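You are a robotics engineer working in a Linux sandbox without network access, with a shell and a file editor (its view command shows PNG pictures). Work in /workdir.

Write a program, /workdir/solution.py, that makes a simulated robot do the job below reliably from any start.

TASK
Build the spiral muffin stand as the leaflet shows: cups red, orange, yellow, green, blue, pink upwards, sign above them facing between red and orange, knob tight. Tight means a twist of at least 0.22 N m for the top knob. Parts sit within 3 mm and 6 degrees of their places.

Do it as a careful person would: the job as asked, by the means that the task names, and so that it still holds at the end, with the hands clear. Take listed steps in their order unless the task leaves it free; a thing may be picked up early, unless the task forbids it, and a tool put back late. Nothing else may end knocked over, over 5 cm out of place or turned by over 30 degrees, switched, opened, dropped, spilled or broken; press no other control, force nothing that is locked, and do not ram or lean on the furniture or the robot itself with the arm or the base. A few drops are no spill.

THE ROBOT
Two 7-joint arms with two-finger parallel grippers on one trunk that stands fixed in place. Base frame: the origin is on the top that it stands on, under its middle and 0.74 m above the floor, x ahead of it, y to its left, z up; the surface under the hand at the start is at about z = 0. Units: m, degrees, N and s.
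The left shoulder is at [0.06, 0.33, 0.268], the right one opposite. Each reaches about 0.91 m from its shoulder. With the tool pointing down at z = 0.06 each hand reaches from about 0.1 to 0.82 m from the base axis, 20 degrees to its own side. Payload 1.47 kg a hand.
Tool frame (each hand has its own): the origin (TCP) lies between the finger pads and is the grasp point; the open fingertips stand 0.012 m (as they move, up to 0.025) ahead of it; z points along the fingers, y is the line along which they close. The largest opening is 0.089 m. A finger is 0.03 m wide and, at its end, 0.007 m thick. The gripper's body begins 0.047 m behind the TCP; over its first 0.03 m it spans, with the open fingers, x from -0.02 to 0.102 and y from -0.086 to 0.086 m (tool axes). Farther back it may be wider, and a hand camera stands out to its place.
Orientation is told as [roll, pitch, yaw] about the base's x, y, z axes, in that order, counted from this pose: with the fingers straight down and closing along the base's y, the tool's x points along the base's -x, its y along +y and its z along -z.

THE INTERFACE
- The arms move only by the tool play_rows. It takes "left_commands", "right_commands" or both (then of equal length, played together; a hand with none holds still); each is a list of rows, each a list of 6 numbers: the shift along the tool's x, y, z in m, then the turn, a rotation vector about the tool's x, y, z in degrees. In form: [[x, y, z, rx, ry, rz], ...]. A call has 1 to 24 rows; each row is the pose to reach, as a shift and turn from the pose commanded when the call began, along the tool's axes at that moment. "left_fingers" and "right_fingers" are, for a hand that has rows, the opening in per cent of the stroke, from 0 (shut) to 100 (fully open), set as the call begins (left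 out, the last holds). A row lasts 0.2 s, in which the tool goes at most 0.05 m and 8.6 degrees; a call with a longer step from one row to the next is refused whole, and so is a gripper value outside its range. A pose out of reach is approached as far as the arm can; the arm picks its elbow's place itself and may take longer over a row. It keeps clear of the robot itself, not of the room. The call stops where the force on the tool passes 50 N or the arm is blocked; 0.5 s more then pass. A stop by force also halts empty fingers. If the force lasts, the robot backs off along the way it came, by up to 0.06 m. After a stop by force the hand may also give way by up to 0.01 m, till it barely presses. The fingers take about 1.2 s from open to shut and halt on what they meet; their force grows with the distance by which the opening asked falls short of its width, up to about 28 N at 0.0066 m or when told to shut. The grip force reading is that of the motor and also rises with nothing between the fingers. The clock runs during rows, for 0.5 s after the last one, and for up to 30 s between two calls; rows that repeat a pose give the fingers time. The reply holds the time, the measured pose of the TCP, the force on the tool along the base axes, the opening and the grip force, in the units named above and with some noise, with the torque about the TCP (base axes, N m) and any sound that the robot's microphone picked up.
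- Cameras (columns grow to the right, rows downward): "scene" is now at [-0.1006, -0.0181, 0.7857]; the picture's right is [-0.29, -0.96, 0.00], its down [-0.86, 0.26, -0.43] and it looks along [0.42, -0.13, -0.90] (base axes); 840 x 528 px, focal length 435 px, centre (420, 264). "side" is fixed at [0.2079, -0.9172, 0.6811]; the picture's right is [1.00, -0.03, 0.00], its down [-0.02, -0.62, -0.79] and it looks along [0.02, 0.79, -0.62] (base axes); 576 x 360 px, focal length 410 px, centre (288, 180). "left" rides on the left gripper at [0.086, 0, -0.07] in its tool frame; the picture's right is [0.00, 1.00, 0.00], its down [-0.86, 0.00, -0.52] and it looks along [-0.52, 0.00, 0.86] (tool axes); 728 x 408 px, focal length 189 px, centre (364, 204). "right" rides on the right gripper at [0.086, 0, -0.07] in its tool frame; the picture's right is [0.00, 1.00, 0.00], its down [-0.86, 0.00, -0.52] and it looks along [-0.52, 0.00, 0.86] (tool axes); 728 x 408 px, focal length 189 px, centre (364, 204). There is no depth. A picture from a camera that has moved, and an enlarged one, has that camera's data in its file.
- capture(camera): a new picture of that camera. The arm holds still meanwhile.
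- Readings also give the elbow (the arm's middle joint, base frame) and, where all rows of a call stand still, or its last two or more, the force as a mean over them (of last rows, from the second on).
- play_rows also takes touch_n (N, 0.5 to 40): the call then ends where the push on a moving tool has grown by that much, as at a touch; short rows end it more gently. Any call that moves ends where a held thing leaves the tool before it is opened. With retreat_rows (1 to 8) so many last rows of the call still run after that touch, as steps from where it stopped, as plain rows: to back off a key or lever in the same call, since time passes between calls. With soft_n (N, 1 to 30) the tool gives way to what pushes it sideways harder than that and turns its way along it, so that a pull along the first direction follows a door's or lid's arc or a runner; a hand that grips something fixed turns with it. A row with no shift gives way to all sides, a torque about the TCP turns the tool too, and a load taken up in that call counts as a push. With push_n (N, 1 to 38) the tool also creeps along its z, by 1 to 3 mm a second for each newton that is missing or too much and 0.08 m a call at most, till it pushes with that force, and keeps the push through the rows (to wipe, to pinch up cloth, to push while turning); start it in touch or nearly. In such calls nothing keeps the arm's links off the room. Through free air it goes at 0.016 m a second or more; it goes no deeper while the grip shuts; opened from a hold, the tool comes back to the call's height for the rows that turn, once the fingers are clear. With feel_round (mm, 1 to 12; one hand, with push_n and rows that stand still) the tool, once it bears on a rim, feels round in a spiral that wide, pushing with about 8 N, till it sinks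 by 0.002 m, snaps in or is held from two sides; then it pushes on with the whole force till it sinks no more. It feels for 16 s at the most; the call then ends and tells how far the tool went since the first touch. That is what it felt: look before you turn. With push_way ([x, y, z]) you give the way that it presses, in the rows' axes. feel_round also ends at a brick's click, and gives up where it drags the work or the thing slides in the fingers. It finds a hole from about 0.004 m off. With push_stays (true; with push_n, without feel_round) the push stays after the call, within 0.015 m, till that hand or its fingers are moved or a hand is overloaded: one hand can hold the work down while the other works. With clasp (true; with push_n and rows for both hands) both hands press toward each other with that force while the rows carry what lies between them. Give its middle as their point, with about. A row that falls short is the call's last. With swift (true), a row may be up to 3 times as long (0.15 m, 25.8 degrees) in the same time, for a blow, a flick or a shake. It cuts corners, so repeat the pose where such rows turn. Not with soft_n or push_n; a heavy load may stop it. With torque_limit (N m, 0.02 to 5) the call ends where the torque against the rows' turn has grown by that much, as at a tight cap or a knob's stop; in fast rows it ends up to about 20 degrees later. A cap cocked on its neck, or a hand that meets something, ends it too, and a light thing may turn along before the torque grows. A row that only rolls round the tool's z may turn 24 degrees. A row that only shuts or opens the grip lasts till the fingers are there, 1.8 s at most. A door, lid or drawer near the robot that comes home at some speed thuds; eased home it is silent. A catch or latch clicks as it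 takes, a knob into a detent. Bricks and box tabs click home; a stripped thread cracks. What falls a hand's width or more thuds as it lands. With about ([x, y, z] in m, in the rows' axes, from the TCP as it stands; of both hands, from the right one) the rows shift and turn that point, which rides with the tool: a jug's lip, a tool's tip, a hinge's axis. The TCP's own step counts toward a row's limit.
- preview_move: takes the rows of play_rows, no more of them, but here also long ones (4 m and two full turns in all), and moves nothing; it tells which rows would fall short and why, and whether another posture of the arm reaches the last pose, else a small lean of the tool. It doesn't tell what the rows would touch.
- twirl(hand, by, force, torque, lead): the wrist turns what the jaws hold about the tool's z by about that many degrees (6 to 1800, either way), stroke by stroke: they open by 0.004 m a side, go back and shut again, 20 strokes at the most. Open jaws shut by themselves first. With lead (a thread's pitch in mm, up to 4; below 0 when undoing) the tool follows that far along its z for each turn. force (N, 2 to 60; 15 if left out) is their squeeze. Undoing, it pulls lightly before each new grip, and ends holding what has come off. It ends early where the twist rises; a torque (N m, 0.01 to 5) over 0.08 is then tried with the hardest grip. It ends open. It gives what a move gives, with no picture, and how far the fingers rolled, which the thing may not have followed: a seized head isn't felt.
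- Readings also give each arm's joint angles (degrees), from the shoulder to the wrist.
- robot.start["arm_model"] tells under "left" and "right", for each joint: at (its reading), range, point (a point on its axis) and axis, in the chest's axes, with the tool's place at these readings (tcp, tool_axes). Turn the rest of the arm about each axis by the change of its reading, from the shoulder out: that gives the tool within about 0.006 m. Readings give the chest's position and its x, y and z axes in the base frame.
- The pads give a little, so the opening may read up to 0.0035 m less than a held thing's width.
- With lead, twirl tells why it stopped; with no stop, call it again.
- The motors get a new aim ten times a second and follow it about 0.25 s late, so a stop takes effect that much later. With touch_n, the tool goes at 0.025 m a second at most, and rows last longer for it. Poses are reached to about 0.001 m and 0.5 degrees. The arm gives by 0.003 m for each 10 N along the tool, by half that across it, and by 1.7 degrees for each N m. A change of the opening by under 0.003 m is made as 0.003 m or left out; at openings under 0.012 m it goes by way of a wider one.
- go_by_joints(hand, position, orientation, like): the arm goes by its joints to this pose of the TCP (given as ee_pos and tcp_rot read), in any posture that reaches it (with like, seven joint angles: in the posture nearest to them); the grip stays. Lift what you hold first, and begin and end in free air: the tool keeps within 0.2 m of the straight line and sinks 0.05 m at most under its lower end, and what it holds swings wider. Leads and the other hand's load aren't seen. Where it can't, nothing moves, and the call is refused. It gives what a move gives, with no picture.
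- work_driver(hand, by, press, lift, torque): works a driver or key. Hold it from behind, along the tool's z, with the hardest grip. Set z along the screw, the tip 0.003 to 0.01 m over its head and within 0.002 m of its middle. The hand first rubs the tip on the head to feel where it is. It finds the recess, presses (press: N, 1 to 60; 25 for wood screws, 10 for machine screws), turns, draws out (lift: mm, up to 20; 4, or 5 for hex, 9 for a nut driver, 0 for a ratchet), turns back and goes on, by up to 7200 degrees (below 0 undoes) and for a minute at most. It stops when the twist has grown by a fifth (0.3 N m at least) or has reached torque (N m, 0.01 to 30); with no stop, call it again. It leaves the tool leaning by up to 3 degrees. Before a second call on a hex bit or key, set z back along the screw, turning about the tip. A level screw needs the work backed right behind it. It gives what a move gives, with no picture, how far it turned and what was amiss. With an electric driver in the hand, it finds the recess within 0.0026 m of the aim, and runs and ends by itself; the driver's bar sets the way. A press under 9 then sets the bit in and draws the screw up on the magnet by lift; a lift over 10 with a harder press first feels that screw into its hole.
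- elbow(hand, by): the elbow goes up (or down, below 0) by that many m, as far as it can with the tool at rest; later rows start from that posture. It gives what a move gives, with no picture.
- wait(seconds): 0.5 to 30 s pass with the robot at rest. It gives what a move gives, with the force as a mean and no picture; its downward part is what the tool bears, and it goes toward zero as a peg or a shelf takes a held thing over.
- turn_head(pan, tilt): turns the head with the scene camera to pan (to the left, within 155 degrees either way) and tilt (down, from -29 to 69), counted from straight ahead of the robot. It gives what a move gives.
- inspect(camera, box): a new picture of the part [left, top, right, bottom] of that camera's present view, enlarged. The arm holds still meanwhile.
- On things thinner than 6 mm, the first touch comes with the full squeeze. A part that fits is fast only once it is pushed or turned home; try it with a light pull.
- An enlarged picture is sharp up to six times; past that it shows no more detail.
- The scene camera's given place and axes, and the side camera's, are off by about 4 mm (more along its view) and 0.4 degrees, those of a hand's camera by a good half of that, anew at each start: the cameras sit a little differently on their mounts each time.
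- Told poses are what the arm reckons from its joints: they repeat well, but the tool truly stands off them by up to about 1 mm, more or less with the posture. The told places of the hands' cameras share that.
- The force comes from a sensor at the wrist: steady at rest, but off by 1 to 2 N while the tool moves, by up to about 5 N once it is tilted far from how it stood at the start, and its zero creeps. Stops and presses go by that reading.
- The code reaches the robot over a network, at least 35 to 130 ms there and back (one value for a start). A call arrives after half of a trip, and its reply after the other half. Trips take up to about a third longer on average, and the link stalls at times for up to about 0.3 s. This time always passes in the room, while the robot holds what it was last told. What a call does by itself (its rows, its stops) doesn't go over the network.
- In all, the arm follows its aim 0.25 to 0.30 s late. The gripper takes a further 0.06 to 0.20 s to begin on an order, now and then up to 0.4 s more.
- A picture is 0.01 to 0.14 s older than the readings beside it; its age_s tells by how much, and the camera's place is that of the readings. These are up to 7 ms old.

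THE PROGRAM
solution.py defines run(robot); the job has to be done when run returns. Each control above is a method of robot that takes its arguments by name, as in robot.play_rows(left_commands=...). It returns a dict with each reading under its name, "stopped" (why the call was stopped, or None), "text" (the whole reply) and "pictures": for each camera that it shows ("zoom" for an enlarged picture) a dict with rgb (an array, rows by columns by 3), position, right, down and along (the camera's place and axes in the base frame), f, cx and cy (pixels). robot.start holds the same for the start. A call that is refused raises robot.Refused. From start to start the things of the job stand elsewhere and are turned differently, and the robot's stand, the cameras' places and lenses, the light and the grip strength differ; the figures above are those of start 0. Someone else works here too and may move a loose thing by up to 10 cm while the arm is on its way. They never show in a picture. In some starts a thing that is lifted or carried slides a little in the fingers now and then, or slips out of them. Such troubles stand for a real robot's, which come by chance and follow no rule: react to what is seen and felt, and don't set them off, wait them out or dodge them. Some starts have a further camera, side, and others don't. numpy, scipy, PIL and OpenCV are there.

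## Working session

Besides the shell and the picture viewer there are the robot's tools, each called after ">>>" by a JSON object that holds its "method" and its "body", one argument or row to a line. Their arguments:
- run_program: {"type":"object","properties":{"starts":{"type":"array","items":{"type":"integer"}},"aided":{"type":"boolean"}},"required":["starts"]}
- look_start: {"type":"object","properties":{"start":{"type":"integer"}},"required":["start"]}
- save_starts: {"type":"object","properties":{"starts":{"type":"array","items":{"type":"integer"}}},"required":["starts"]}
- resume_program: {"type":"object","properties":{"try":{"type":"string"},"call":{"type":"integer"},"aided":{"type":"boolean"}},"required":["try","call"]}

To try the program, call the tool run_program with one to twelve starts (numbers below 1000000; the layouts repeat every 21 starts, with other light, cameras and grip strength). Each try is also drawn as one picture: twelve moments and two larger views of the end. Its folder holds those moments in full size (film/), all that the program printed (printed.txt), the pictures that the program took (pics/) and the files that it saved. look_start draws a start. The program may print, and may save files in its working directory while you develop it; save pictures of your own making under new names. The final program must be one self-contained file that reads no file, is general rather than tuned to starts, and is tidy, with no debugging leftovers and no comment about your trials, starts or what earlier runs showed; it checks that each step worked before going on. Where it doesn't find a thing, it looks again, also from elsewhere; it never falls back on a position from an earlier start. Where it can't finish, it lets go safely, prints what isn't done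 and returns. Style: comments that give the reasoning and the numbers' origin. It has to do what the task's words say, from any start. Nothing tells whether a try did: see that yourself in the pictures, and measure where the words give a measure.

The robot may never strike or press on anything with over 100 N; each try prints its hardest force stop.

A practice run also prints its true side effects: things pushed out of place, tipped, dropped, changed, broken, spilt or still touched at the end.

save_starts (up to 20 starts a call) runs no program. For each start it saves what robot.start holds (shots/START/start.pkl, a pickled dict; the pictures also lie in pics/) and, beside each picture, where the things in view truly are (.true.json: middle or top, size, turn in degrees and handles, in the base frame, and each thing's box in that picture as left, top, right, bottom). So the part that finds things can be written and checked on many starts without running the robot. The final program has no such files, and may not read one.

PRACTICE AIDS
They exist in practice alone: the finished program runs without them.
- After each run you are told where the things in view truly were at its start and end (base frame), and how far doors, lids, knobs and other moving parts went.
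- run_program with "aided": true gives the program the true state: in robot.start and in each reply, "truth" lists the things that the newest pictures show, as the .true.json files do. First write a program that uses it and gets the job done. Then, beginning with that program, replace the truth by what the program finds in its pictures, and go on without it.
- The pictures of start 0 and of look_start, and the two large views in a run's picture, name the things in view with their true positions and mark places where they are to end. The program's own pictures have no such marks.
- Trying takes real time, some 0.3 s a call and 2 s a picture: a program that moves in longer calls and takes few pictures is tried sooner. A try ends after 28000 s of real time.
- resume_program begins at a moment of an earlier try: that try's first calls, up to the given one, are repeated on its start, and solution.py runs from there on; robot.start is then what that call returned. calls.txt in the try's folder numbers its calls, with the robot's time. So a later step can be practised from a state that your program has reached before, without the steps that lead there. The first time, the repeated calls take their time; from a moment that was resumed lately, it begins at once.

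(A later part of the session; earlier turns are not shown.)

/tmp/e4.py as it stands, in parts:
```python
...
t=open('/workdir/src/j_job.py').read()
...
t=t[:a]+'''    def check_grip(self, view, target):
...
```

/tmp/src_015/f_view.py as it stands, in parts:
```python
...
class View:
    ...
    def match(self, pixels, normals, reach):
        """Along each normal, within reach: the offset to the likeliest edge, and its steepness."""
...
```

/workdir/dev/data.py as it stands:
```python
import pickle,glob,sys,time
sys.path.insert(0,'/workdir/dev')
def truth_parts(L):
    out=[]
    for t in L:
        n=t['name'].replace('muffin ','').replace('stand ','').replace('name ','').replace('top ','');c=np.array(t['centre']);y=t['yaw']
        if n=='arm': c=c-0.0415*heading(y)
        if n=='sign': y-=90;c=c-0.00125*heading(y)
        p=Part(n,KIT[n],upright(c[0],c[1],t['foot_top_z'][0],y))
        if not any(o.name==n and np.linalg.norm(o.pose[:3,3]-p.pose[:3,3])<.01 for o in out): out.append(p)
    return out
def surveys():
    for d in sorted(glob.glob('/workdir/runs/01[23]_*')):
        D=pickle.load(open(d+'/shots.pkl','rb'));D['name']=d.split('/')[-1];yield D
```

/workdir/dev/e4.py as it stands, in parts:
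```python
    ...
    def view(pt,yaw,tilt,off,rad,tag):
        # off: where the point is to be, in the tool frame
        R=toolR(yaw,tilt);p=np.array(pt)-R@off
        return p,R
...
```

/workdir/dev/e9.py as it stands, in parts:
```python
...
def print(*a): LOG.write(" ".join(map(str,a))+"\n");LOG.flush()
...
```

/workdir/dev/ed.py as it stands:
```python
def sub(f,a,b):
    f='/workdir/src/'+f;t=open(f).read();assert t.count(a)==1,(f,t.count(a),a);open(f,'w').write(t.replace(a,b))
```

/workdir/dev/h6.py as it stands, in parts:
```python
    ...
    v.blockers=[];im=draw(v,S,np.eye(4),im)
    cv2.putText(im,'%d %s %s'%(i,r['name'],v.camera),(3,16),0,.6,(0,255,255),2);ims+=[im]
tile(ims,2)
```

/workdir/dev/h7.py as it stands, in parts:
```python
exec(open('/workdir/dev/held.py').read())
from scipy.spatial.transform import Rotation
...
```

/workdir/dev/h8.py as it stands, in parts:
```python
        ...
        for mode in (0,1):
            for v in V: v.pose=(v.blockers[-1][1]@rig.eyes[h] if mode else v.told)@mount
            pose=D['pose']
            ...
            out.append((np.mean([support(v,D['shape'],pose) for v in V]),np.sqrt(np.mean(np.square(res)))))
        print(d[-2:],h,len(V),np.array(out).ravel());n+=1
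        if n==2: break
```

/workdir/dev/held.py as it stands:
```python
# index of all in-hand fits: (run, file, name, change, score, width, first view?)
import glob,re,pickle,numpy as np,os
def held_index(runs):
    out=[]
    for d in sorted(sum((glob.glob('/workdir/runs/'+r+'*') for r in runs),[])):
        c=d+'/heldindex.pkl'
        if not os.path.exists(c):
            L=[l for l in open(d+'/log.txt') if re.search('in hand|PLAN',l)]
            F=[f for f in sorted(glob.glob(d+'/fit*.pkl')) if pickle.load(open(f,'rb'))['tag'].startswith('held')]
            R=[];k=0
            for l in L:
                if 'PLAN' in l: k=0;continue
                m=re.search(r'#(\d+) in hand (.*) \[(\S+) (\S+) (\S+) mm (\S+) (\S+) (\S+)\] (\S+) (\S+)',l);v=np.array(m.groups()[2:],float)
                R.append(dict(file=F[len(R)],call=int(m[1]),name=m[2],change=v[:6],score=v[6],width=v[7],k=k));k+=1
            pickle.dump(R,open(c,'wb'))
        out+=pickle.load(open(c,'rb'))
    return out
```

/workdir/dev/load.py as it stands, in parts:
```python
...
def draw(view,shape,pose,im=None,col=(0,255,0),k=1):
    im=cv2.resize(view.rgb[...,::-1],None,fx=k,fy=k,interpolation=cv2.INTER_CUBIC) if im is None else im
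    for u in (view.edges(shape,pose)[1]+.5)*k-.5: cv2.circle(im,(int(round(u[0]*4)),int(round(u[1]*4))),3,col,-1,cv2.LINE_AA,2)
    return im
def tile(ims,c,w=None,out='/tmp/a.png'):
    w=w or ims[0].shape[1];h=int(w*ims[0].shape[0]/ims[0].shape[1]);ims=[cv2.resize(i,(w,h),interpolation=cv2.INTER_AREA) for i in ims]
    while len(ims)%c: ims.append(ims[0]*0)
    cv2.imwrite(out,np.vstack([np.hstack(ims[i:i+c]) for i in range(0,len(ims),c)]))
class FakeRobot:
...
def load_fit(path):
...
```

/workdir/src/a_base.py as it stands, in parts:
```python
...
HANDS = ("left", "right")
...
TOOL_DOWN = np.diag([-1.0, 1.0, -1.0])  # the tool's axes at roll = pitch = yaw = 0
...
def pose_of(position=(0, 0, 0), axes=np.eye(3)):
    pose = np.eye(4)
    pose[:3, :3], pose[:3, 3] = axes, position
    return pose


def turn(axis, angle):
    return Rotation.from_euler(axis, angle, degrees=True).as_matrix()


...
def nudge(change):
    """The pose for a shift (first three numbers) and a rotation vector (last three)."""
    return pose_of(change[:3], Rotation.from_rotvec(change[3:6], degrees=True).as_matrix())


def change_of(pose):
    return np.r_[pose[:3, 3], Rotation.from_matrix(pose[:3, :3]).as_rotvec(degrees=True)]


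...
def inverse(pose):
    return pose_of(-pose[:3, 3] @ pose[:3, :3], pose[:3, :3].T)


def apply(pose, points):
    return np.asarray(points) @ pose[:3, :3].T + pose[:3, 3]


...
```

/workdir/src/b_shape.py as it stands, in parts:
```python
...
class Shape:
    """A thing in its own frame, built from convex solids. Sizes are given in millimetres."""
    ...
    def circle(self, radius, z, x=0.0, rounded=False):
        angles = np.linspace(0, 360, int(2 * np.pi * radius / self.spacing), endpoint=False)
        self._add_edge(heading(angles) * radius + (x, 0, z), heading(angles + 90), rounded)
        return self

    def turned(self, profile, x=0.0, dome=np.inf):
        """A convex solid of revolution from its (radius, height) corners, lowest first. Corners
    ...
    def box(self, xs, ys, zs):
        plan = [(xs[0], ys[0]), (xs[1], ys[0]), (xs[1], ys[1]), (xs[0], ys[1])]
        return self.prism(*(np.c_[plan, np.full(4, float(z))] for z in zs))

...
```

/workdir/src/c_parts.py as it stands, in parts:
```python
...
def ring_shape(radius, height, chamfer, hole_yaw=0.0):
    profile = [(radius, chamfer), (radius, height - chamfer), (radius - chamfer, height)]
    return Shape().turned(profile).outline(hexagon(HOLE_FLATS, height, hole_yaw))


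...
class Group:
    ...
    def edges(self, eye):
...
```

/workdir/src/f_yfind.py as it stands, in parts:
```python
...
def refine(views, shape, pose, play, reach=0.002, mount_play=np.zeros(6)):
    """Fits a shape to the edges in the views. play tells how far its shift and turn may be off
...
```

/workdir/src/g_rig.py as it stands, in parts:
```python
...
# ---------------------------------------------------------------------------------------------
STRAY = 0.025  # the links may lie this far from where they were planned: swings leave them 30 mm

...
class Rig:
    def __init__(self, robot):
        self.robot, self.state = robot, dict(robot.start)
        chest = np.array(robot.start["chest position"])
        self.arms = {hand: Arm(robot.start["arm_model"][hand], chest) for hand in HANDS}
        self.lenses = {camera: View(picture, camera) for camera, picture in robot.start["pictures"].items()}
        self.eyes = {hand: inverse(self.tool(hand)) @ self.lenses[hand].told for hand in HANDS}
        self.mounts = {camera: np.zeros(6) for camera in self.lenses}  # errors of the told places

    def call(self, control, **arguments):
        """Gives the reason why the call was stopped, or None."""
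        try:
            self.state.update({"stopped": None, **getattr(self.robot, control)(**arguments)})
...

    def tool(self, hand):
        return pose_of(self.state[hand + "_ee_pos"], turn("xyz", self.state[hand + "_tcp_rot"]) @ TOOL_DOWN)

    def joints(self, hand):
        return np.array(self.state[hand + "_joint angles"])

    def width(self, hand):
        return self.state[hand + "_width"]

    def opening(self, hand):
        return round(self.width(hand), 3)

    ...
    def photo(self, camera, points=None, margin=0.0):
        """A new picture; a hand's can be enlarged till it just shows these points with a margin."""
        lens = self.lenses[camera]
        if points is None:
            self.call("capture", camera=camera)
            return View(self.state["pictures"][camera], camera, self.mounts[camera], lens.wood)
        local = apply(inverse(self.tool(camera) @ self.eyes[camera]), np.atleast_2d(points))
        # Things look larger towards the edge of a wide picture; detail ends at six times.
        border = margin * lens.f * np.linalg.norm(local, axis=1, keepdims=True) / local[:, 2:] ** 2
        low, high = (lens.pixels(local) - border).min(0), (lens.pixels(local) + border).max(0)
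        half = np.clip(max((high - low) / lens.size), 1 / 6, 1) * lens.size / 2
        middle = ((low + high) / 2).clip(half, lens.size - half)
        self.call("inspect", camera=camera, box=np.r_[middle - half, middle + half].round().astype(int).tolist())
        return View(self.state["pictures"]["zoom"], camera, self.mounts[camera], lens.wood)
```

```bash
cd /workdir; cat > dev/h9.py <<'E'
exec(open('/workdir/dev/load.py').read())
import glob
np.set_printoptions(precision=2,suppress=True,floatmode='fixed',linewidth=200)
ALL=[]
for d in sorted(glob.glob('/workdir/runs/038*')):
    st=pickle.load(open(d+'/start.pkl','rb'));rig=Rig(FakeRobot(st));E={h:[] for h in HANDS}
    for f in sorted(glob.glob(d+'/fit*.pkl')):
        D=pickle.load(open(f,'rb'))
        if D['tag'].startswith('held'): continue
        for v in D['views']:
            T=[p for n,p in v['blockers'] if n[0]=='hand']
            if v['camera'] in HANDS and T: E[v['camera']].append((T[0],v['told']))
    for h in HANDS:
        ch=lambda e:np.r_[e[:3,3]*1000,Rotation.from_matrix(e[:3,:3]).as_euler('xyz',degrees=True)]
        A=np.array([ch(inverse(t)@c) for t,c in E[h]]);print(d[-2:],h[0],len(A),'start',ch(rig.eyes[h]),'mean',A.mean(0),'sd',A.std(0))
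        nom=pose_of((.086,0,-.07),rig.eyes[h][:3,:3]);B=np.array([(c-t@nom)[:3,3]*1000 for t,c in E[h]]);print('      base-frame diff mean',B.mean(0),'sd',B.std(0))
E
OMP_NUM_THREADS=1 python dev/h9.py
```

```text
24 l 86 start [ 85.58   0.20 -69.75 -31.12  -0.01  90.00] mean [ 86.07  -0.02 -69.97 -31.15  -0.01  90.02] sd [0.26 0.27 0.26 0.08 0.05 0.06]
      base-frame diff mean [ 0.24  0.04 -0.06] sd [0.21 0.23 0.22]
24 r 24 start [ 87.28   0.12 -70.85 -31.19   0.03  89.99] mean [ 85.11   0.52 -70.36 -31.13  -0.01  89.99] sd [0.89 1.14 0.70 0.06 0.06 0.05]
      base-frame diff mean [-1.67 -0.17  0.82] sd [0.18 0.36 0.38]
26 l 51 start [ 85.40   0.30 -70.20 -31.07  -0.15  90.09] mean [ 85.60  -0.19 -70.28 -31.07   0.04  90.06] sd [0.23 0.38 0.36 0.10 0.09 0.09]
      base-frame diff mean [0.10 0.35 0.32] sd [0.33 0.39 0.33]
26 r 62 start [ 87.13  -0.75 -70.75 -31.16  -0.16  90.13] mean [ 85.38  -0.35 -70.42 -31.15  -0.03  90.08] sd [0.94 1.17 0.48 0.09 0.09 0.07]
      base-frame diff mean [-1.21 -0.94  0.72] sd [0.38 0.29 0.28]
32 l 36 start [ 85.40  -0.60 -70.20 -31.14  -0.02  89.98] mean [ 85.84   0.01 -70.18 -31.11  -0.02  90.00] sd [0.28 0.38 0.30 0.06 0.06 0.05]
      base-frame diff mean [ 0.08 -0.17  0.23] sd [0.27 0.32 0.32]
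32 r 78 start [ 85.90   1.60 -70.60 -31.16  -0.01  90.01] mean [ 85.69  -0.38 -70.69 -31.12   0.00  90.00] sd [1.13 1.05 0.57 0.07 0.06 0.04]
      base-frame diff mean [0.01 1.61 0.75] sd [0.28 0.29 0.28]
34 l 54 start [ 85.50   0.30 -70.20 -31.14  -0.11  90.01] mean [ 85.58  -0.20 -70.20 -31.09   0.06  89.97] sd [0.26 0.34 0.33 0.10 0.08 0.06]
      base-frame diff mean [0.05 0.40 0.19] sd [0.35 0.37 0.30]
34 r 56 start [ 86.60  -1.40 -70.80 -31.14  -0.13  90.01] mean [ 85.22   0.09 -70.48 -31.13   0.04  89.99] sd [0.95 1.49 0.53 0.07 0.06 0.05]
      base-frame diff mean [-1.15 -1.48  0.78] sd [0.22 0.20 0.26]
36 l 73 start [ 85.50   0.10 -70.00 -31.21   0.03  90.08] mean [ 85.66  -0.05 -70.13 -31.18  -0.00  90.04] sd [0.27 0.23 0.24 0.12 0.09 0.06]
      base-frame diff mean [0.25 0.22 0.13] sd [0.25 0.21 0.28]
36 r 43 start [ 86.30  -1.05 -70.70 -31.20   0.04  90.07] mean [ 85.30   0.54 -70.37 -31.10  -0.05  90.03] sd [0.65 1.00 0.45 0.07 0.08 0.06]
      base-frame diff mean [-0.94 -0.99  0.67] sd [0.30 0.30 0.26]
37 l 31 start [ 85.62   0.20 -70.05 -31.14   0.01  89.99] mean [ 85.40  -0.12 -70.22 -31.04   0.00  89.99] sd [0.42 0.41 0.28 0.12 0.06 0.05]
      base-frame diff mean [-0.18  0.41  0.18] sd [0.43 0.56 0.33]
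37 r 82 start [ 84.70  -1.00 -70.50 -31.21  -0.05  90.05] mean [ 85.70   0.43 -70.64 -31.12  -0.01  90.02] sd [0.91 0.86 0.55 0.07 0.07 0.05]
      base-frame diff mean [ 0.80 -1.12  0.69] sd [0.24 0.29 0.23]
38 l 59 start [ 85.90   0.40 -70.10 -31.04  -0.09  90.04] mean [ 85.61  -0.12 -70.15 -31.15   0.04  90.02] sd [0.31 0.32 0.20 0.12 0.12 0.06]
      base-frame diff mean [-0.13  0.35  0.19] sd [0.29 0.34 0.23]
38 r 49 start [ 85.68  -1.52 -70.45 -31.01  -0.06  90.08] mean [ 85.58   0.29 -70.56 -31.14   0.00  90.04] sd [1.31 1.04 0.49 0.08 0.11 0.08]
      base-frame diff mean [ 0.03 -1.64  0.80] sd [0.32 0.32 0.27]
40 l 39 start [ 85.80   0.15 -70.30 -31.10  -0.01  90.00] mean [ 85.50  -0.01 -70.25 -31.11   0.01  90.05] sd [0.27 0.33 0.38 0.07 0.06 0.04]
      base-frame diff mean [-0.26  0.31  0.20] sd [0.38 0.34 0.42]
40 r 67 start [ 84.70  -1.00 -70.60 -31.14  -0.05  90.07] mean [ 85.54   0.74 -70.71 -31.14  -0.00  90.05] sd [0.99 0.83 0.61 0.06 0.07 0.09]
      base-frame diff mean [ 0.96 -1.25  0.77] sd [0.29 0.29 0.24]
43 l 105 start [ 85.80   0.12 -70.00 -31.14   0.07  90.05] mean [ 85.67  -0.02 -70.14 -31.16  -0.02  90.05] sd [0.23 0.33 0.22 0.07 0.06 0.09]
      base-frame diff mean [-0.16  0.23  0.24] sd [0.22 0.30 0.24]
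43 r 17 start [ 85.50  -1.10 -70.60 -31.08   0.06  90.06] mean [ 85.50   0.04 -70.70 -31.11   0.01  90.06] sd [1.04 0.86 0.54 0.11 0.08 0.04]
      base-frame diff mean [ 0.33 -1.42  0.69] sd [0.33 0.32 0.24]
46 l 82 start [ 85.90  -0.40 -70.10 -31.11  -0.04  90.02] mean [ 85.78  -0.00 -70.23 -31.13   0.01  90.04] sd [0.25 0.25 0.29 0.05 0.07 0.07]
      base-frame diff mean [-0.07 -0.10  0.29] sd [0.26 0.22 0.31]
46 r 26 start [ 84.78   0.80 -70.45 -31.10   0.03  90.04] mean [ 85.76  -0.31 -70.46 -31.14  -0.01  90.05] sd [0.72 1.16 0.32 0.06 0.05 0.03]
      base-frame diff mean [0.66 1.12 0.60] sd [0.38 0.26 0.18]
49 l 89 start [ 85.50   0.00 -70.30 -31.16  -0.13  90.10] mean [ 85.67  -0.06 -70.24 -31.11  -0.00  90.08] sd [0.30 0.25 0.23 0.14 0.10 0.07]
      base-frame diff mean [0.16 0.23 0.27] sd [0.26 0.29 0.27]
49 r 17 start [ 86.58  -0.10 -70.75 -31.11  -0.15  90.08] mean [ 85.24   0.16 -70.67 -31.15   0.05  90.07] sd [0.79 0.71 0.27 0.10 0.11 0.05]
      base-frame diff mean [-1.19 -0.51  0.64] sd [0.23 0.28 0.18]
54 l 59 start [ 85.80   0.40 -69.70 -31.18   0.00  90.01] mean [ 85.61  -0.03 -70.12 -31.13  -0.01  90.00] sd [0.23 0.38 0.20 0.04 0.09 0.08]
      base-frame diff mean [-0.18  0.29  0.17] sd [0.39 0.28 0.16]
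54 r 49 start [ 85.10  -2.00 -70.50 -31.20  -0.00  89.99] mean [ 85.54   0.85 -70.67 -31.11  -0.01  90.01] sd [1.31 0.92 0.68 0.05 0.08 0.05]
      base-frame diff mean [ 0.44 -1.85  0.75] sd [0.26 0.27 0.30]
```

```bash
cd /workdir; python - <<'E'
exec(open('/workdir/dev/ed.py').read())
sub('g_rig.py','''STRAY = 0.025''','''EYE = (0.086, 0, -0.07)  # a hand camera's place in its tool frame, from the robot's data
STRAY = 0.025''')
sub('g_rig.py','''        self.eyes = {hand: inverse''','''        self.offsets = {hand: np.zeros(3) for hand in HANDS}
        for hand in HANDS:
            self.align(self.lenses[hand])
        self.eyes = {hand: inverse''')
sub('g_rig.py','''    def tool(self, hand):
        return pose_of(self.state[hand + "_ee_pos"], turn("xyz", self.state[hand + "_tcp_rot"]) @ TOOL_DOWN)
''','''    def tool(self, hand):
        axes = turn("xyz", self.state[hand + "_tcp_rot"]) @ TOOL_DOWN
        return pose_of(self.state[hand + "_ee_pos"] + self.offsets[hand], axes)

    def align(self, view):
        """A camera is fast on its hand, yet their told places may disagree by 2 mm. Parts are measured
        from the camera, so the tool's place is reckoned from that of its newest picture."""
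        if view.camera in HANDS:
            self.offsets[view.camera] += view.told[:3, 3] - apply(self.tool(view.camera), EYE)
        return view
''')
sub('g_rig.py','''            return View(self.state["pictures"][camera], camera, self.mounts[camera], lens.wood)''','''            return self.align(View(self.state["pictures"][camera], camera, self.mounts[camera], lens.wood))''')
sub('g_rig.py','''        return View(self.state["pictures"]["zoom"], camera, self.mounts[camera], lens.wood)''','''        return self.align(View(self.state["pictures"]["zoom"], camera, self.mounts[camera], lens.wood))''')
E
for d in runs/038*; do grep -m2 " calibrate " $d/log.txt | awk '{printf "%s %s %s | ",$4,$5,$6}'; echo; done
cat > dev/h10.py <<'E'
exec(open('/workdir/dev/load.py').read());exec(open('/workdir/dev/held.py').read())
import sys
I=held_index(['038'])
ims=[]
for i in eval(sys.argv[1]):
    r=I[i];D=load_fit(r['file']);c=r['change']*[.001,.001,.001,1,1,1];fr=D['pose']@inverse(nudge(c));v=D['views'][0]
    im=draw(v,D['shape'],fr,k=2.5,col=(0,0,255));P=v.edges(D['shape'],fr)[1]*2.5;m=(P.min(0)+P.max(0))/2
    im=cv2.getRectSubPix(im,(1400,700) if 'arm' in r['name'] else (700,500),tuple(m))
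    cv2.putText(im,'%d %s %s'%(i,r['name'],v.camera),(3,16),0,.6,(0,255,255),2);ims+=[im]
tile(ims,1 if 'arm' in r['name'] else 2)
E
python dev/h10.py "[4,207,305]"
```

```text
left <325.5 221.0 | right <323.4 220.6 | 
left <260.7 -13.7 | right <258.7 -14.8 | 
left <303.4 -75.1 | right <303.2 -73.0 | 
left <285.3 -42.8 | right <284.1 -44.5 | 
left <290.4 100.0 | right <288.8 99.0 | 
left <303.0 -259.8 | right <304.0 -261.5 | 
left <289.7 -50.0 | right <289.4 -51.2 | 
left <267.8 -116.1 | right <269.4 -118.0 | 
left <207.2 255.7 | right <207.2 254.1 | 
left <286.5 135.6 | right <287.8 137.5 | 
left <290.3 199.3 | right <289.4 199.1 | 
left <146.0 14.4 | right <146.9 12.3 | 
```

View /tmp/a.png

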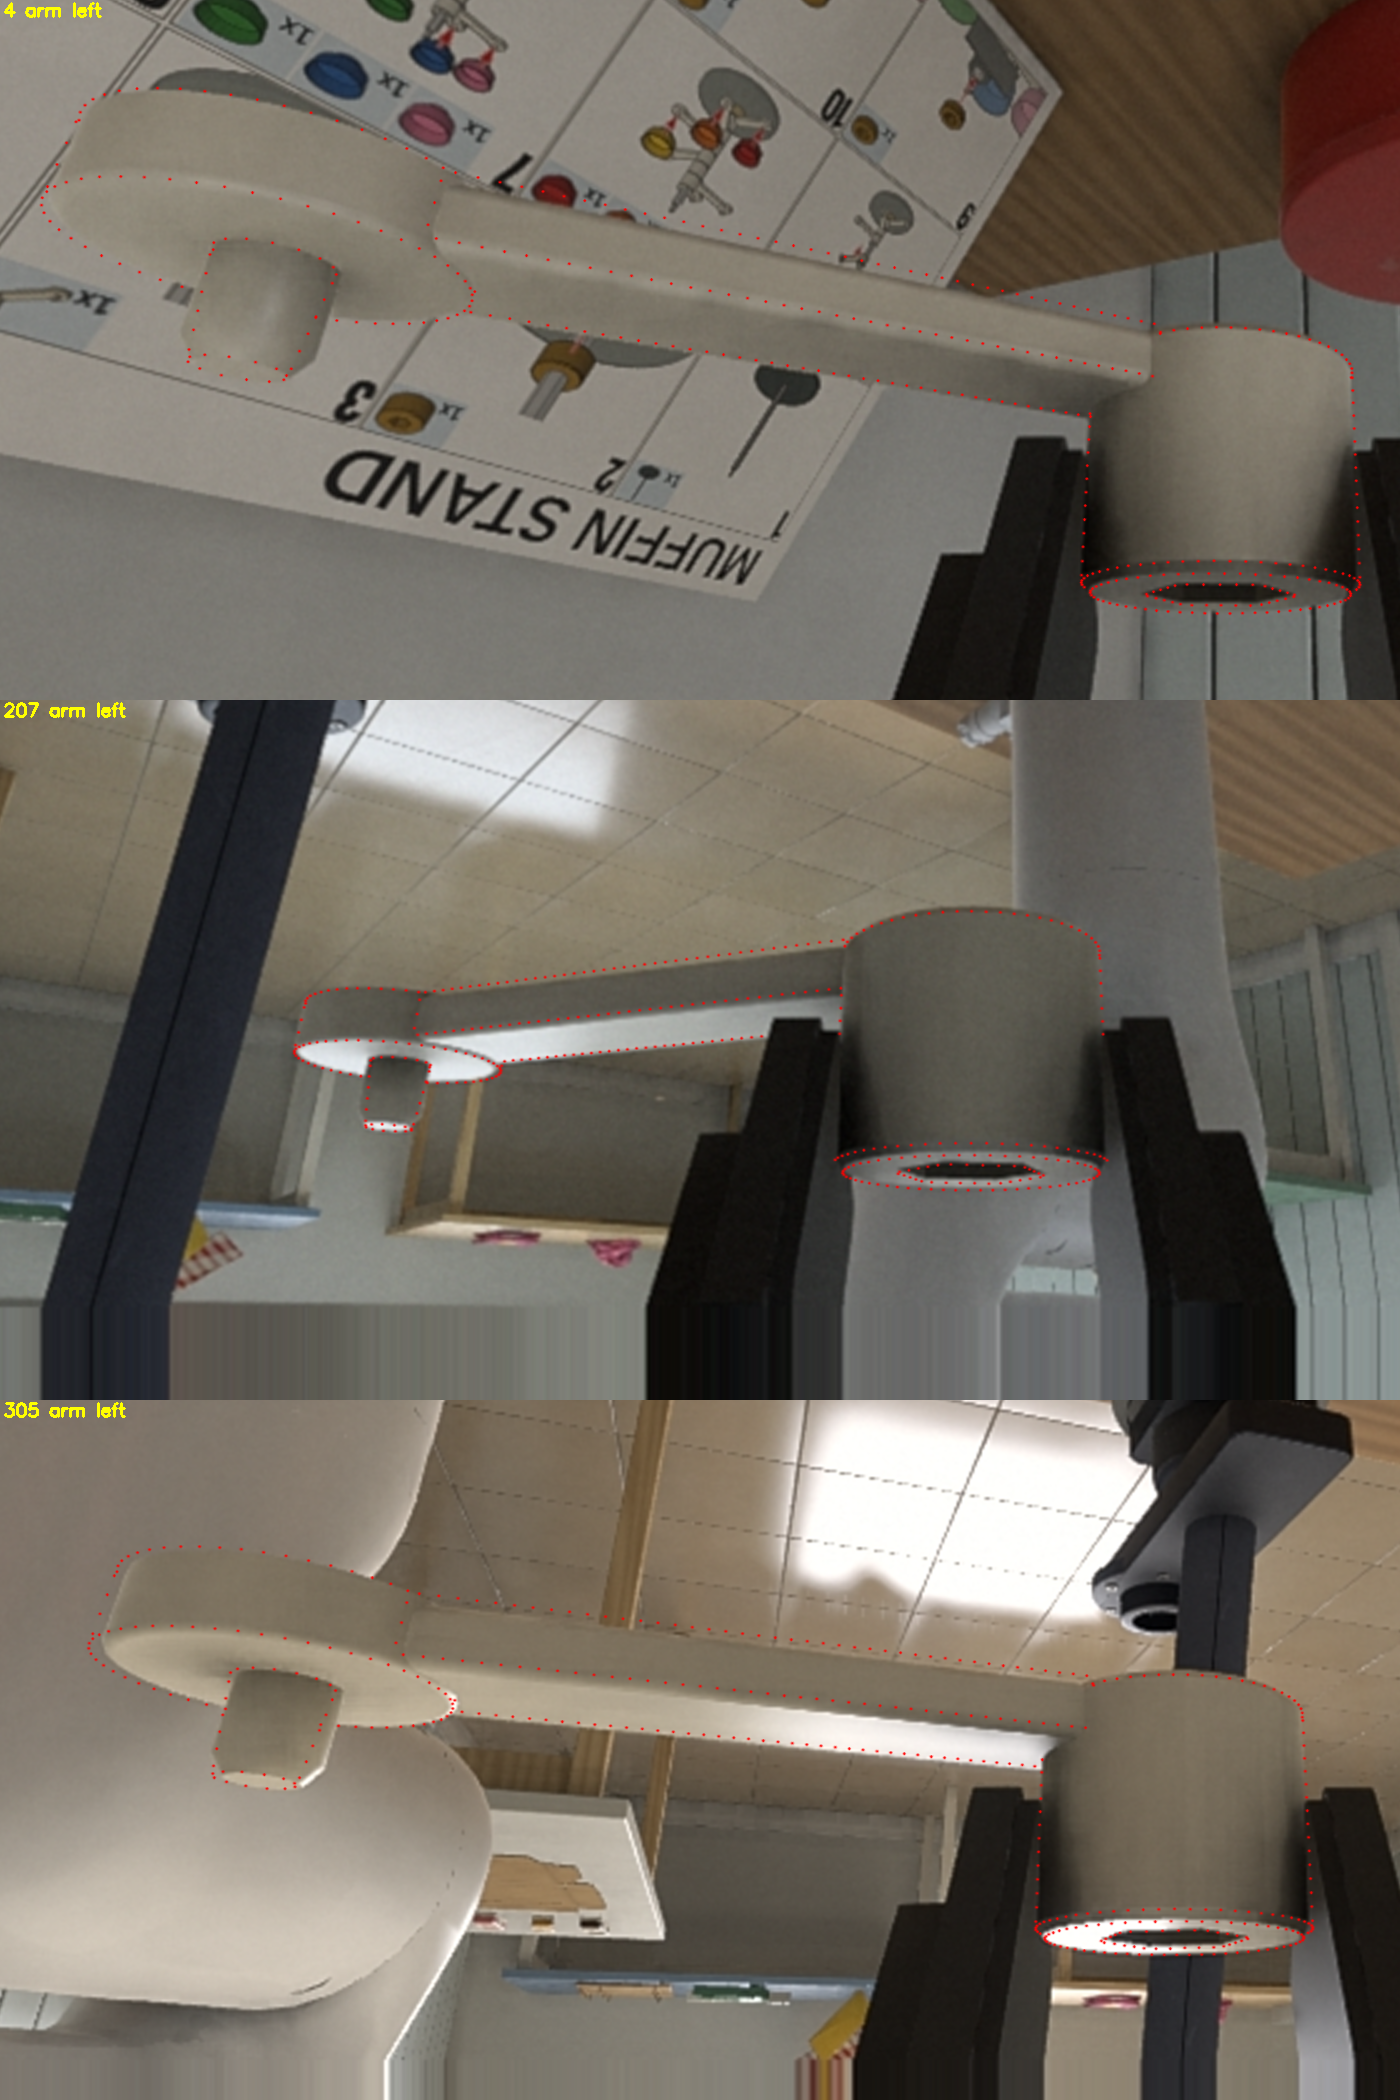

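```bash
cd /workdir; sed -i 's/for v in V: v.pose=(v.blockers\[-1\]\[1\]@rig.eyes\[h\] if mode else v.told)@mount/for v in V: v.pose=(pose_of(apply(v.blockers[-1][1],EYE),v.told[:3,:3]) if mode else v.told)@mount/; s/np.array(out).ravel());/np.array(out).ravel(),pose[:2,3]*1000);/' dev/h8.py; OMP_NUM_THREADS=1 python dev/h8.py; cat dev/ed.py
```

```text
24 left 6 [0.90 0.23 0.89 0.44] [325.43 220.58]
24 right 6 [0.90 0.21 0.88 0.39] [324.95 220.54]
26 left 6 [0.88 0.08 0.87 0.21] [260.36 -13.74]
26 right 6 [0.89 0.19 0.67 0.74] [259.89 -14.14]
32 left 6 [0.88 0.16 0.86 0.34] [303.04 -74.69]
32 right 6 [0.88 0.27 0.87 0.41] [303.05 -74.78]
34 left 6 [0.92 0.22 0.92 0.27] [285.10 -43.10]
34 right 6 [0.86 0.12 0.77 0.26] [285.09 -43.10]
36 left 6 [0.86 0.29 0.87 0.31] [290.16 100.13]
36 right 6 [0.88 0.19 0.86 0.43] [289.59  99.68]
37 left 6 [0.91 0.16 0.91 0.18] [ 303.31 -259.75]
37 right 6 [0.92 0.30 0.90 0.37] [ 303.13 -260.41]
38 left 6 [0.79 0.23 0.86 0.36] [289.80 -50.09]
38 right 6 [0.90 0.18 0.86 0.55] [289.06 -49.80]
40 left 6 [0.85 0.20 0.83 0.35] [ 268.28 -115.98]
40 right 6 [0.90 0.14 0.86 0.34] [ 268.40 -116.81]
43 left 6 [0.92 0.09 0.91 0.23] [207.09 255.59]
43 right 3 [0.92 0.14 0.92 0.06] [206.56 255.71]
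46 left 6 [0.90 0.17 0.85 0.48] [286.60 135.64]
46 right 6 [0.87 0.28 0.80 0.55] [287.04 136.42]
49 left 6 [0.88 0.24 0.90 0.31] [290.24 198.98]
49 right 6 [0.83 0.27 0.90 0.18] [290.29 199.41]
54 left 6 [0.81 0.21 0.78 0.43] [146.00  13.76]
54 right 6 [0.89 0.18 0.90 0.23] [146.37  14.12]
def sub(f,a,b):
    f='/workdir/src/'+f;t=open(f).read();assert t.count(a)==1,(f,t.count(a),a);open(f,'w').write(t.replace(a,b))
```

```bash
cd /workdir; python - <<'E'
exec(open('/workdir/dev/ed.py').read())
sub('g_rig.py','''        self.lenses = {camera: View(picture, camera) for camera, picture in robot.start["pictures"].items()}
        self.offsets = {hand: np.zeros(3) for hand in HANDS}
        for hand in HANDS:
            self.align(self.lenses[hand])
        self.eyes = {hand: inverse(self.tool(hand)) @ self.lenses[hand].told for hand in HANDS}
        self.mounts = {camera: np.zeros(6) for camera in self.lenses}  # errors of the told places
''','''        pictures = robot.start["pictures"]
        self.mounts = {camera: np.zeros(6) for camera in pictures}  # errors of the told places
        self.drifts = {hand: np.zeros(3) for hand in HANDS}
        self.offsets = {hand: pictures[hand]["position"] - apply(self.tool(hand), EYE) for hand in HANDS}
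        self.lenses = {camera: self.view_of(pictures[camera], camera) for camera in (*HANDS, "scene")}
        self.eyes = {hand: inverse(self.tool(hand)) @ self.lenses[hand].told for hand in HANDS}
''')
sub('g_rig.py','''self.offsets[hand], axes)

    def align(self, view):
        """A camera is fast on its hand, yet their told places may disagree by 2 mm. Parts are measured
        from the camera, so the tool's place is reckoned from that of its newest picture."""
        if view.camera in HANDS:
            self.offsets[view.camera] += view.told[:3, 3] - apply(self.tool(view.camera), EYE)
        return view
''','''self.drifts[hand], axes)

    def view_of(self, picture, camera, wood=None):
        """A camera is fast on its hand, yet their told places disagree: by up to 2 mm that stay as they
        are, and are taken off the camera's, and by 0.5 mm that go with the posture, and are added to the tool's."""
        if camera in HANDS:
            picture = {**picture, "position": picture["position"] - self.offsets[camera]}
            self.drifts[camera] += picture["position"] - apply(self.tool(camera), EYE)
        return View(picture, camera, self.mounts[camera], wood)
''')
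sub('g_rig.py','''self.align(View(self.state["pictures"][camera], camera, self.mounts[camera], lens.wood))''','''self.view_of(self.state["pictures"][camera], camera, lens.wood)''')
sub('g_rig.py','''self.align(View(self.state["pictures"]["zoom"], camera, self.mounts[camera], lens.wood))''','''self.view_of(self.state["pictures"]["zoom"], camera, lens.wood)''')
exec(open('/workdir/dev/held.py').read())
I=held_index(['038'])
for k in ('thin','knob','thick','sign'):
    print(k,[i for i,r in enumerate(I) if k in r['name'] and r['k']==1 and pickle.load(open(r['file'],'rb'))['views'][0]['camera']=='left'])
E
python dev/h10.py "[28,291,325,30,229,391]"
```

```text
thin [29, 130, 162, 292, 358, 390]
knob [31, 132, 164, 230, 262, 294, 392]
thick [67, 200, 264, 296, 330, 362]
sign [27, 61, 128, 160, 258, 290, 324, 388]
```

View /tmp/a.png

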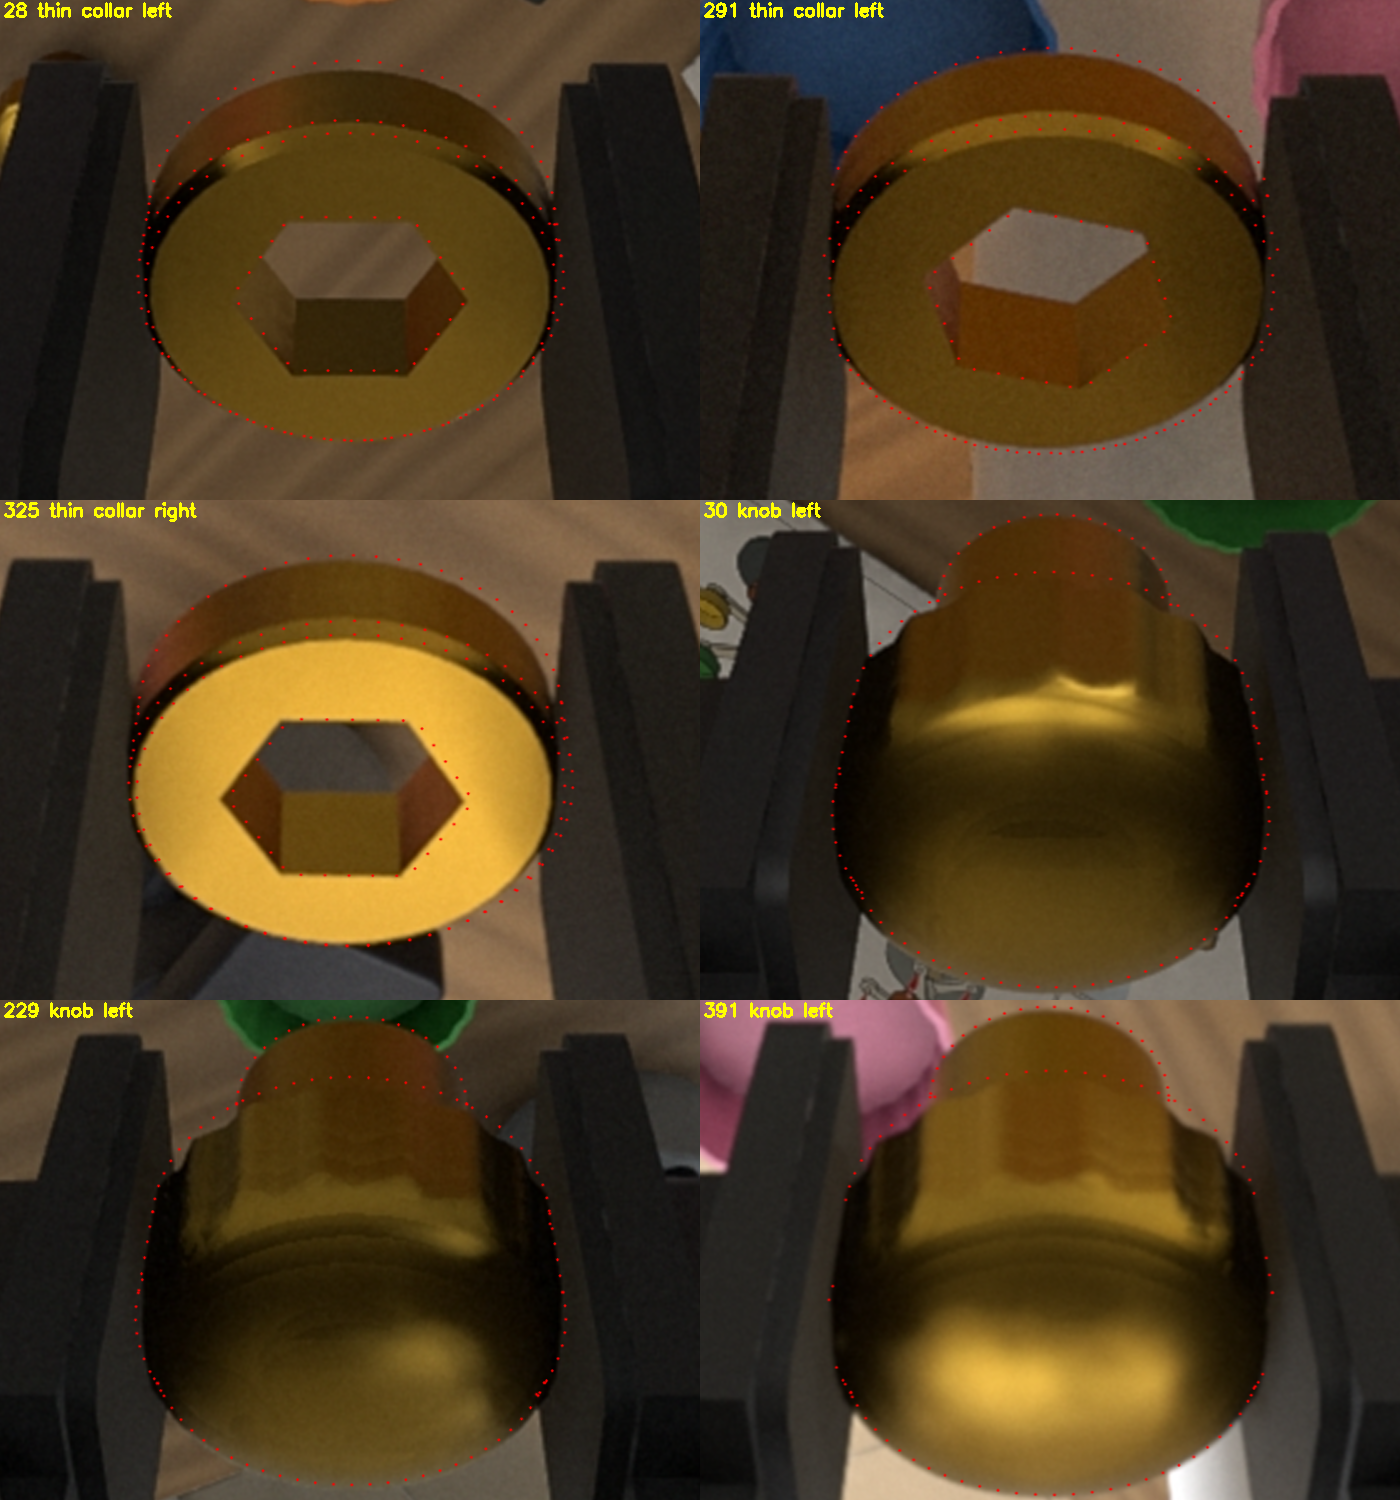

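```bash
cd /workdir; cat > dev/h11.py <<'E'
exec(open('/workdir/dev/load.py').read());exec(open('/workdir/dev/held.py').read())
import sys
cv2.setNumThreads(1)
np.set_printoptions(precision=2,suppress=True,floatmode='fixed',linewidth=200)
I=held_index(['038'])
M=dict(thin=(lambda p:ring_shape(p[0],p[1],p[2]),[14.9,8,1]),
 thick=(lambda p:ring_shape(p[0],p[1],p[2]),[18,18,.9]),
 knob=(lambda p:Shape().turned([(p[0],p[1]),(p[0],16.5)]).turned([(p[2],p[3]),(p[4],27),(p[5],29.7),(12,p[6]),(7,p[7])],dome=26),[11,0,17,16.5,17,15.5,31.8,32.8]),
 sign=(lambda p:ring_shape(p[0],26,p[1],30).box((p[2],p[3]),(-p[4],p[4]),(p[5],p[6])),[14.9,1,14.5,17.5,38,0,26]),
 cup=(lambda p:Shape().turned([(p[0],p[1]),(p[0],10)]).turned([(p[2],p[3]),(p[4],p[5])]).circle(p[6],p[5]),[13,0,25.5,10.5,28.7,28,27.3]),
 arm=(lambda p:ring_shape(p[0],26,p[1]).box((12,75),(-p[2],p[2]),(p[3],p[4])).turned([(p[5],p[6]),(p[5],p[7])],85).turned([(p[8],7),(p[8],p[9]),(p[10],p[11])],85),[14.9,1,7.8,.3,5.8,12.9,.2,7,3.8,14.5,2.9,16]))
for kind in sys.argv[1:]:
    make,p=M[kind];p=np.array(p,float);F=[]
    for r in I:
        if kind in r['name'] and r['k']==0 and np.linalg.norm(r['change'][:3])<1.3 and abs(r['change'][4])<1 and r['score']>.55 and pickle.load(open(r['file'],'rb'))['views'][0]['camera']=='left':
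            D=load_fit(r['file']);F.append((D,D['pose']@inverse(nudge(r['change']*[.001,.001,.001,1,1,1]))))
    F=F[:24]
    def score(p,rep=False):
        S=make(p);out=[];B=[]
        for D,fr in F:
            G=D['shape'];G.members=[(S,G.members[0][1])];v=D['views'][0]
            pose=refine([v],G,fr,np.array([.0002,.0004,.0002,.1,.1,.2]))[0]
            P,px,n=v.edges(G,pose);o,s=v.match(px,n,4);out.append(np.mean((s>.015)*np.exp(-o**2/2/1.2**2)))
            if rep: B.append(change_of(inverse(fr)@refine([v],G,pose,np.array([.004,.001,.004,1,6,3*(kind not in('knob','cup'))]),.003)[0])*[1e3,1e3,1e3,1,1,1])
        if rep: print(kind,len(F),p,'%.3f'%np.mean(out),'free med',np.median(B,0),'sd',np.std(B,0),flush=True)
        return np.mean(out)
    best=score(p,True)
    for step in (.3,.2,.1):
        for i in range(len(p)):
            for s in (step,-step):
                moved=False
                while (sc:=score(q:=p+s*(np.arange(len(p))==i)))>best+.0005: p,best,moved=q,sc,True
                if moved: break
    score(p,True)
E
export OMP_NUM_THREADS=1; (python dev/h11.py arm > /tmp/o1 &  python dev/h11.py thin thick knob sign cup > /tmp/o2; wait); cat /tmp/o1 /tmp/o2
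```

```text
arm 24 [14.90  1.00  7.80  0.30  5.80 12.90  0.20  7.00  3.80 14.50  2.90 16.00] 0.554 free med [ 1.40 -0.09 -0.16  0.12  0.68 -0.14] sd [0.96 0.39 0.36 0.64 0.96 1.24]
arm 24 [14.70  1.00  6.80  0.60  6.70 12.80  0.20  7.00  3.90 14.70  2.80 16.30] 0.712 free med [ 0.16 -0.00 -0.30 -0.01  0.05 -0.07] sd [0.45 0.29 0.24 0.12 0.95 0.39]
thin 5 [14.90  8.00  1.00] 0.837 free med [ 0.23 -0.07 -0.22 -0.00 -0.14  0.00] sd [0.23 0.27 0.50 0.10 0.04 0.24]
thin 5 [14.90  7.90  1.00] 0.844 free med [ 0.12 -0.07  0.03  0.00 -0.02  0.00] sd [0.24 0.27 0.49 0.09 0.03 0.24]
thick 6 [18.00 18.00  0.90] 0.713 free med [ 1.06 -0.20 -0.44  0.06 -0.30 -0.04] sd [0.53 0.30 0.17 0.11 0.33 0.09]
thick 6 [17.80 18.00  0.90] 0.733 free med [ 0.15 -0.20 -0.33  0.05 -0.35 -0.04] sd [0.63 0.28 0.17 0.12 0.32 0.10]
knob 7 [11.00  0.00 17.00 16.50 17.00 15.50 31.80 32.80] 0.655 free med [ 0.69 -0.12  0.09  0.04  1.80 -0.00] sd [0.65 0.22 0.62 0.10 0.33 0.00]
knob 7 [10.80 -0.50 16.90 17.20 17.60 15.70 32.40 32.80] 0.750 free med [ 0.48 -0.15 -0.59 -0.06  0.11  0.00] sd [0.61 0.22 0.75 0.11 0.26 0.00]
sign 7 [14.90  1.00 14.50 17.50 38.00  0.00 26.00] 0.722 free med [ 0.72 -0.09 -0.50 -0.22 -0.22 -0.28] sd [0.36 0.37 0.51 0.50 0.24 0.23]
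sign 7 [14.80  1.00 13.90 17.60 37.20  0.60 25.20] 0.814 free med [-0.10 -0.08  0.09 -0.01 -0.05 -0.19] sd [0.36 0.34 0.48 0.24 0.21 0.19]
cup 24 [13.00  0.00 25.50 10.50 28.70 28.00 27.30] 0.660 free med [ 0.40 -0.13 -0.22 -0.01  0.23 -0.00] sd [0.61 0.31 0.32 0.13 0.47 0.00]
cup 24 [13.00  0.00 25.30 10.90 28.90 27.90 27.30] 0.714 free med [-0.03 -0.12  0.04  0.04  0.39 -0.00] sd [0.57 0.29 0.34 0.12 0.37 0.00]
```

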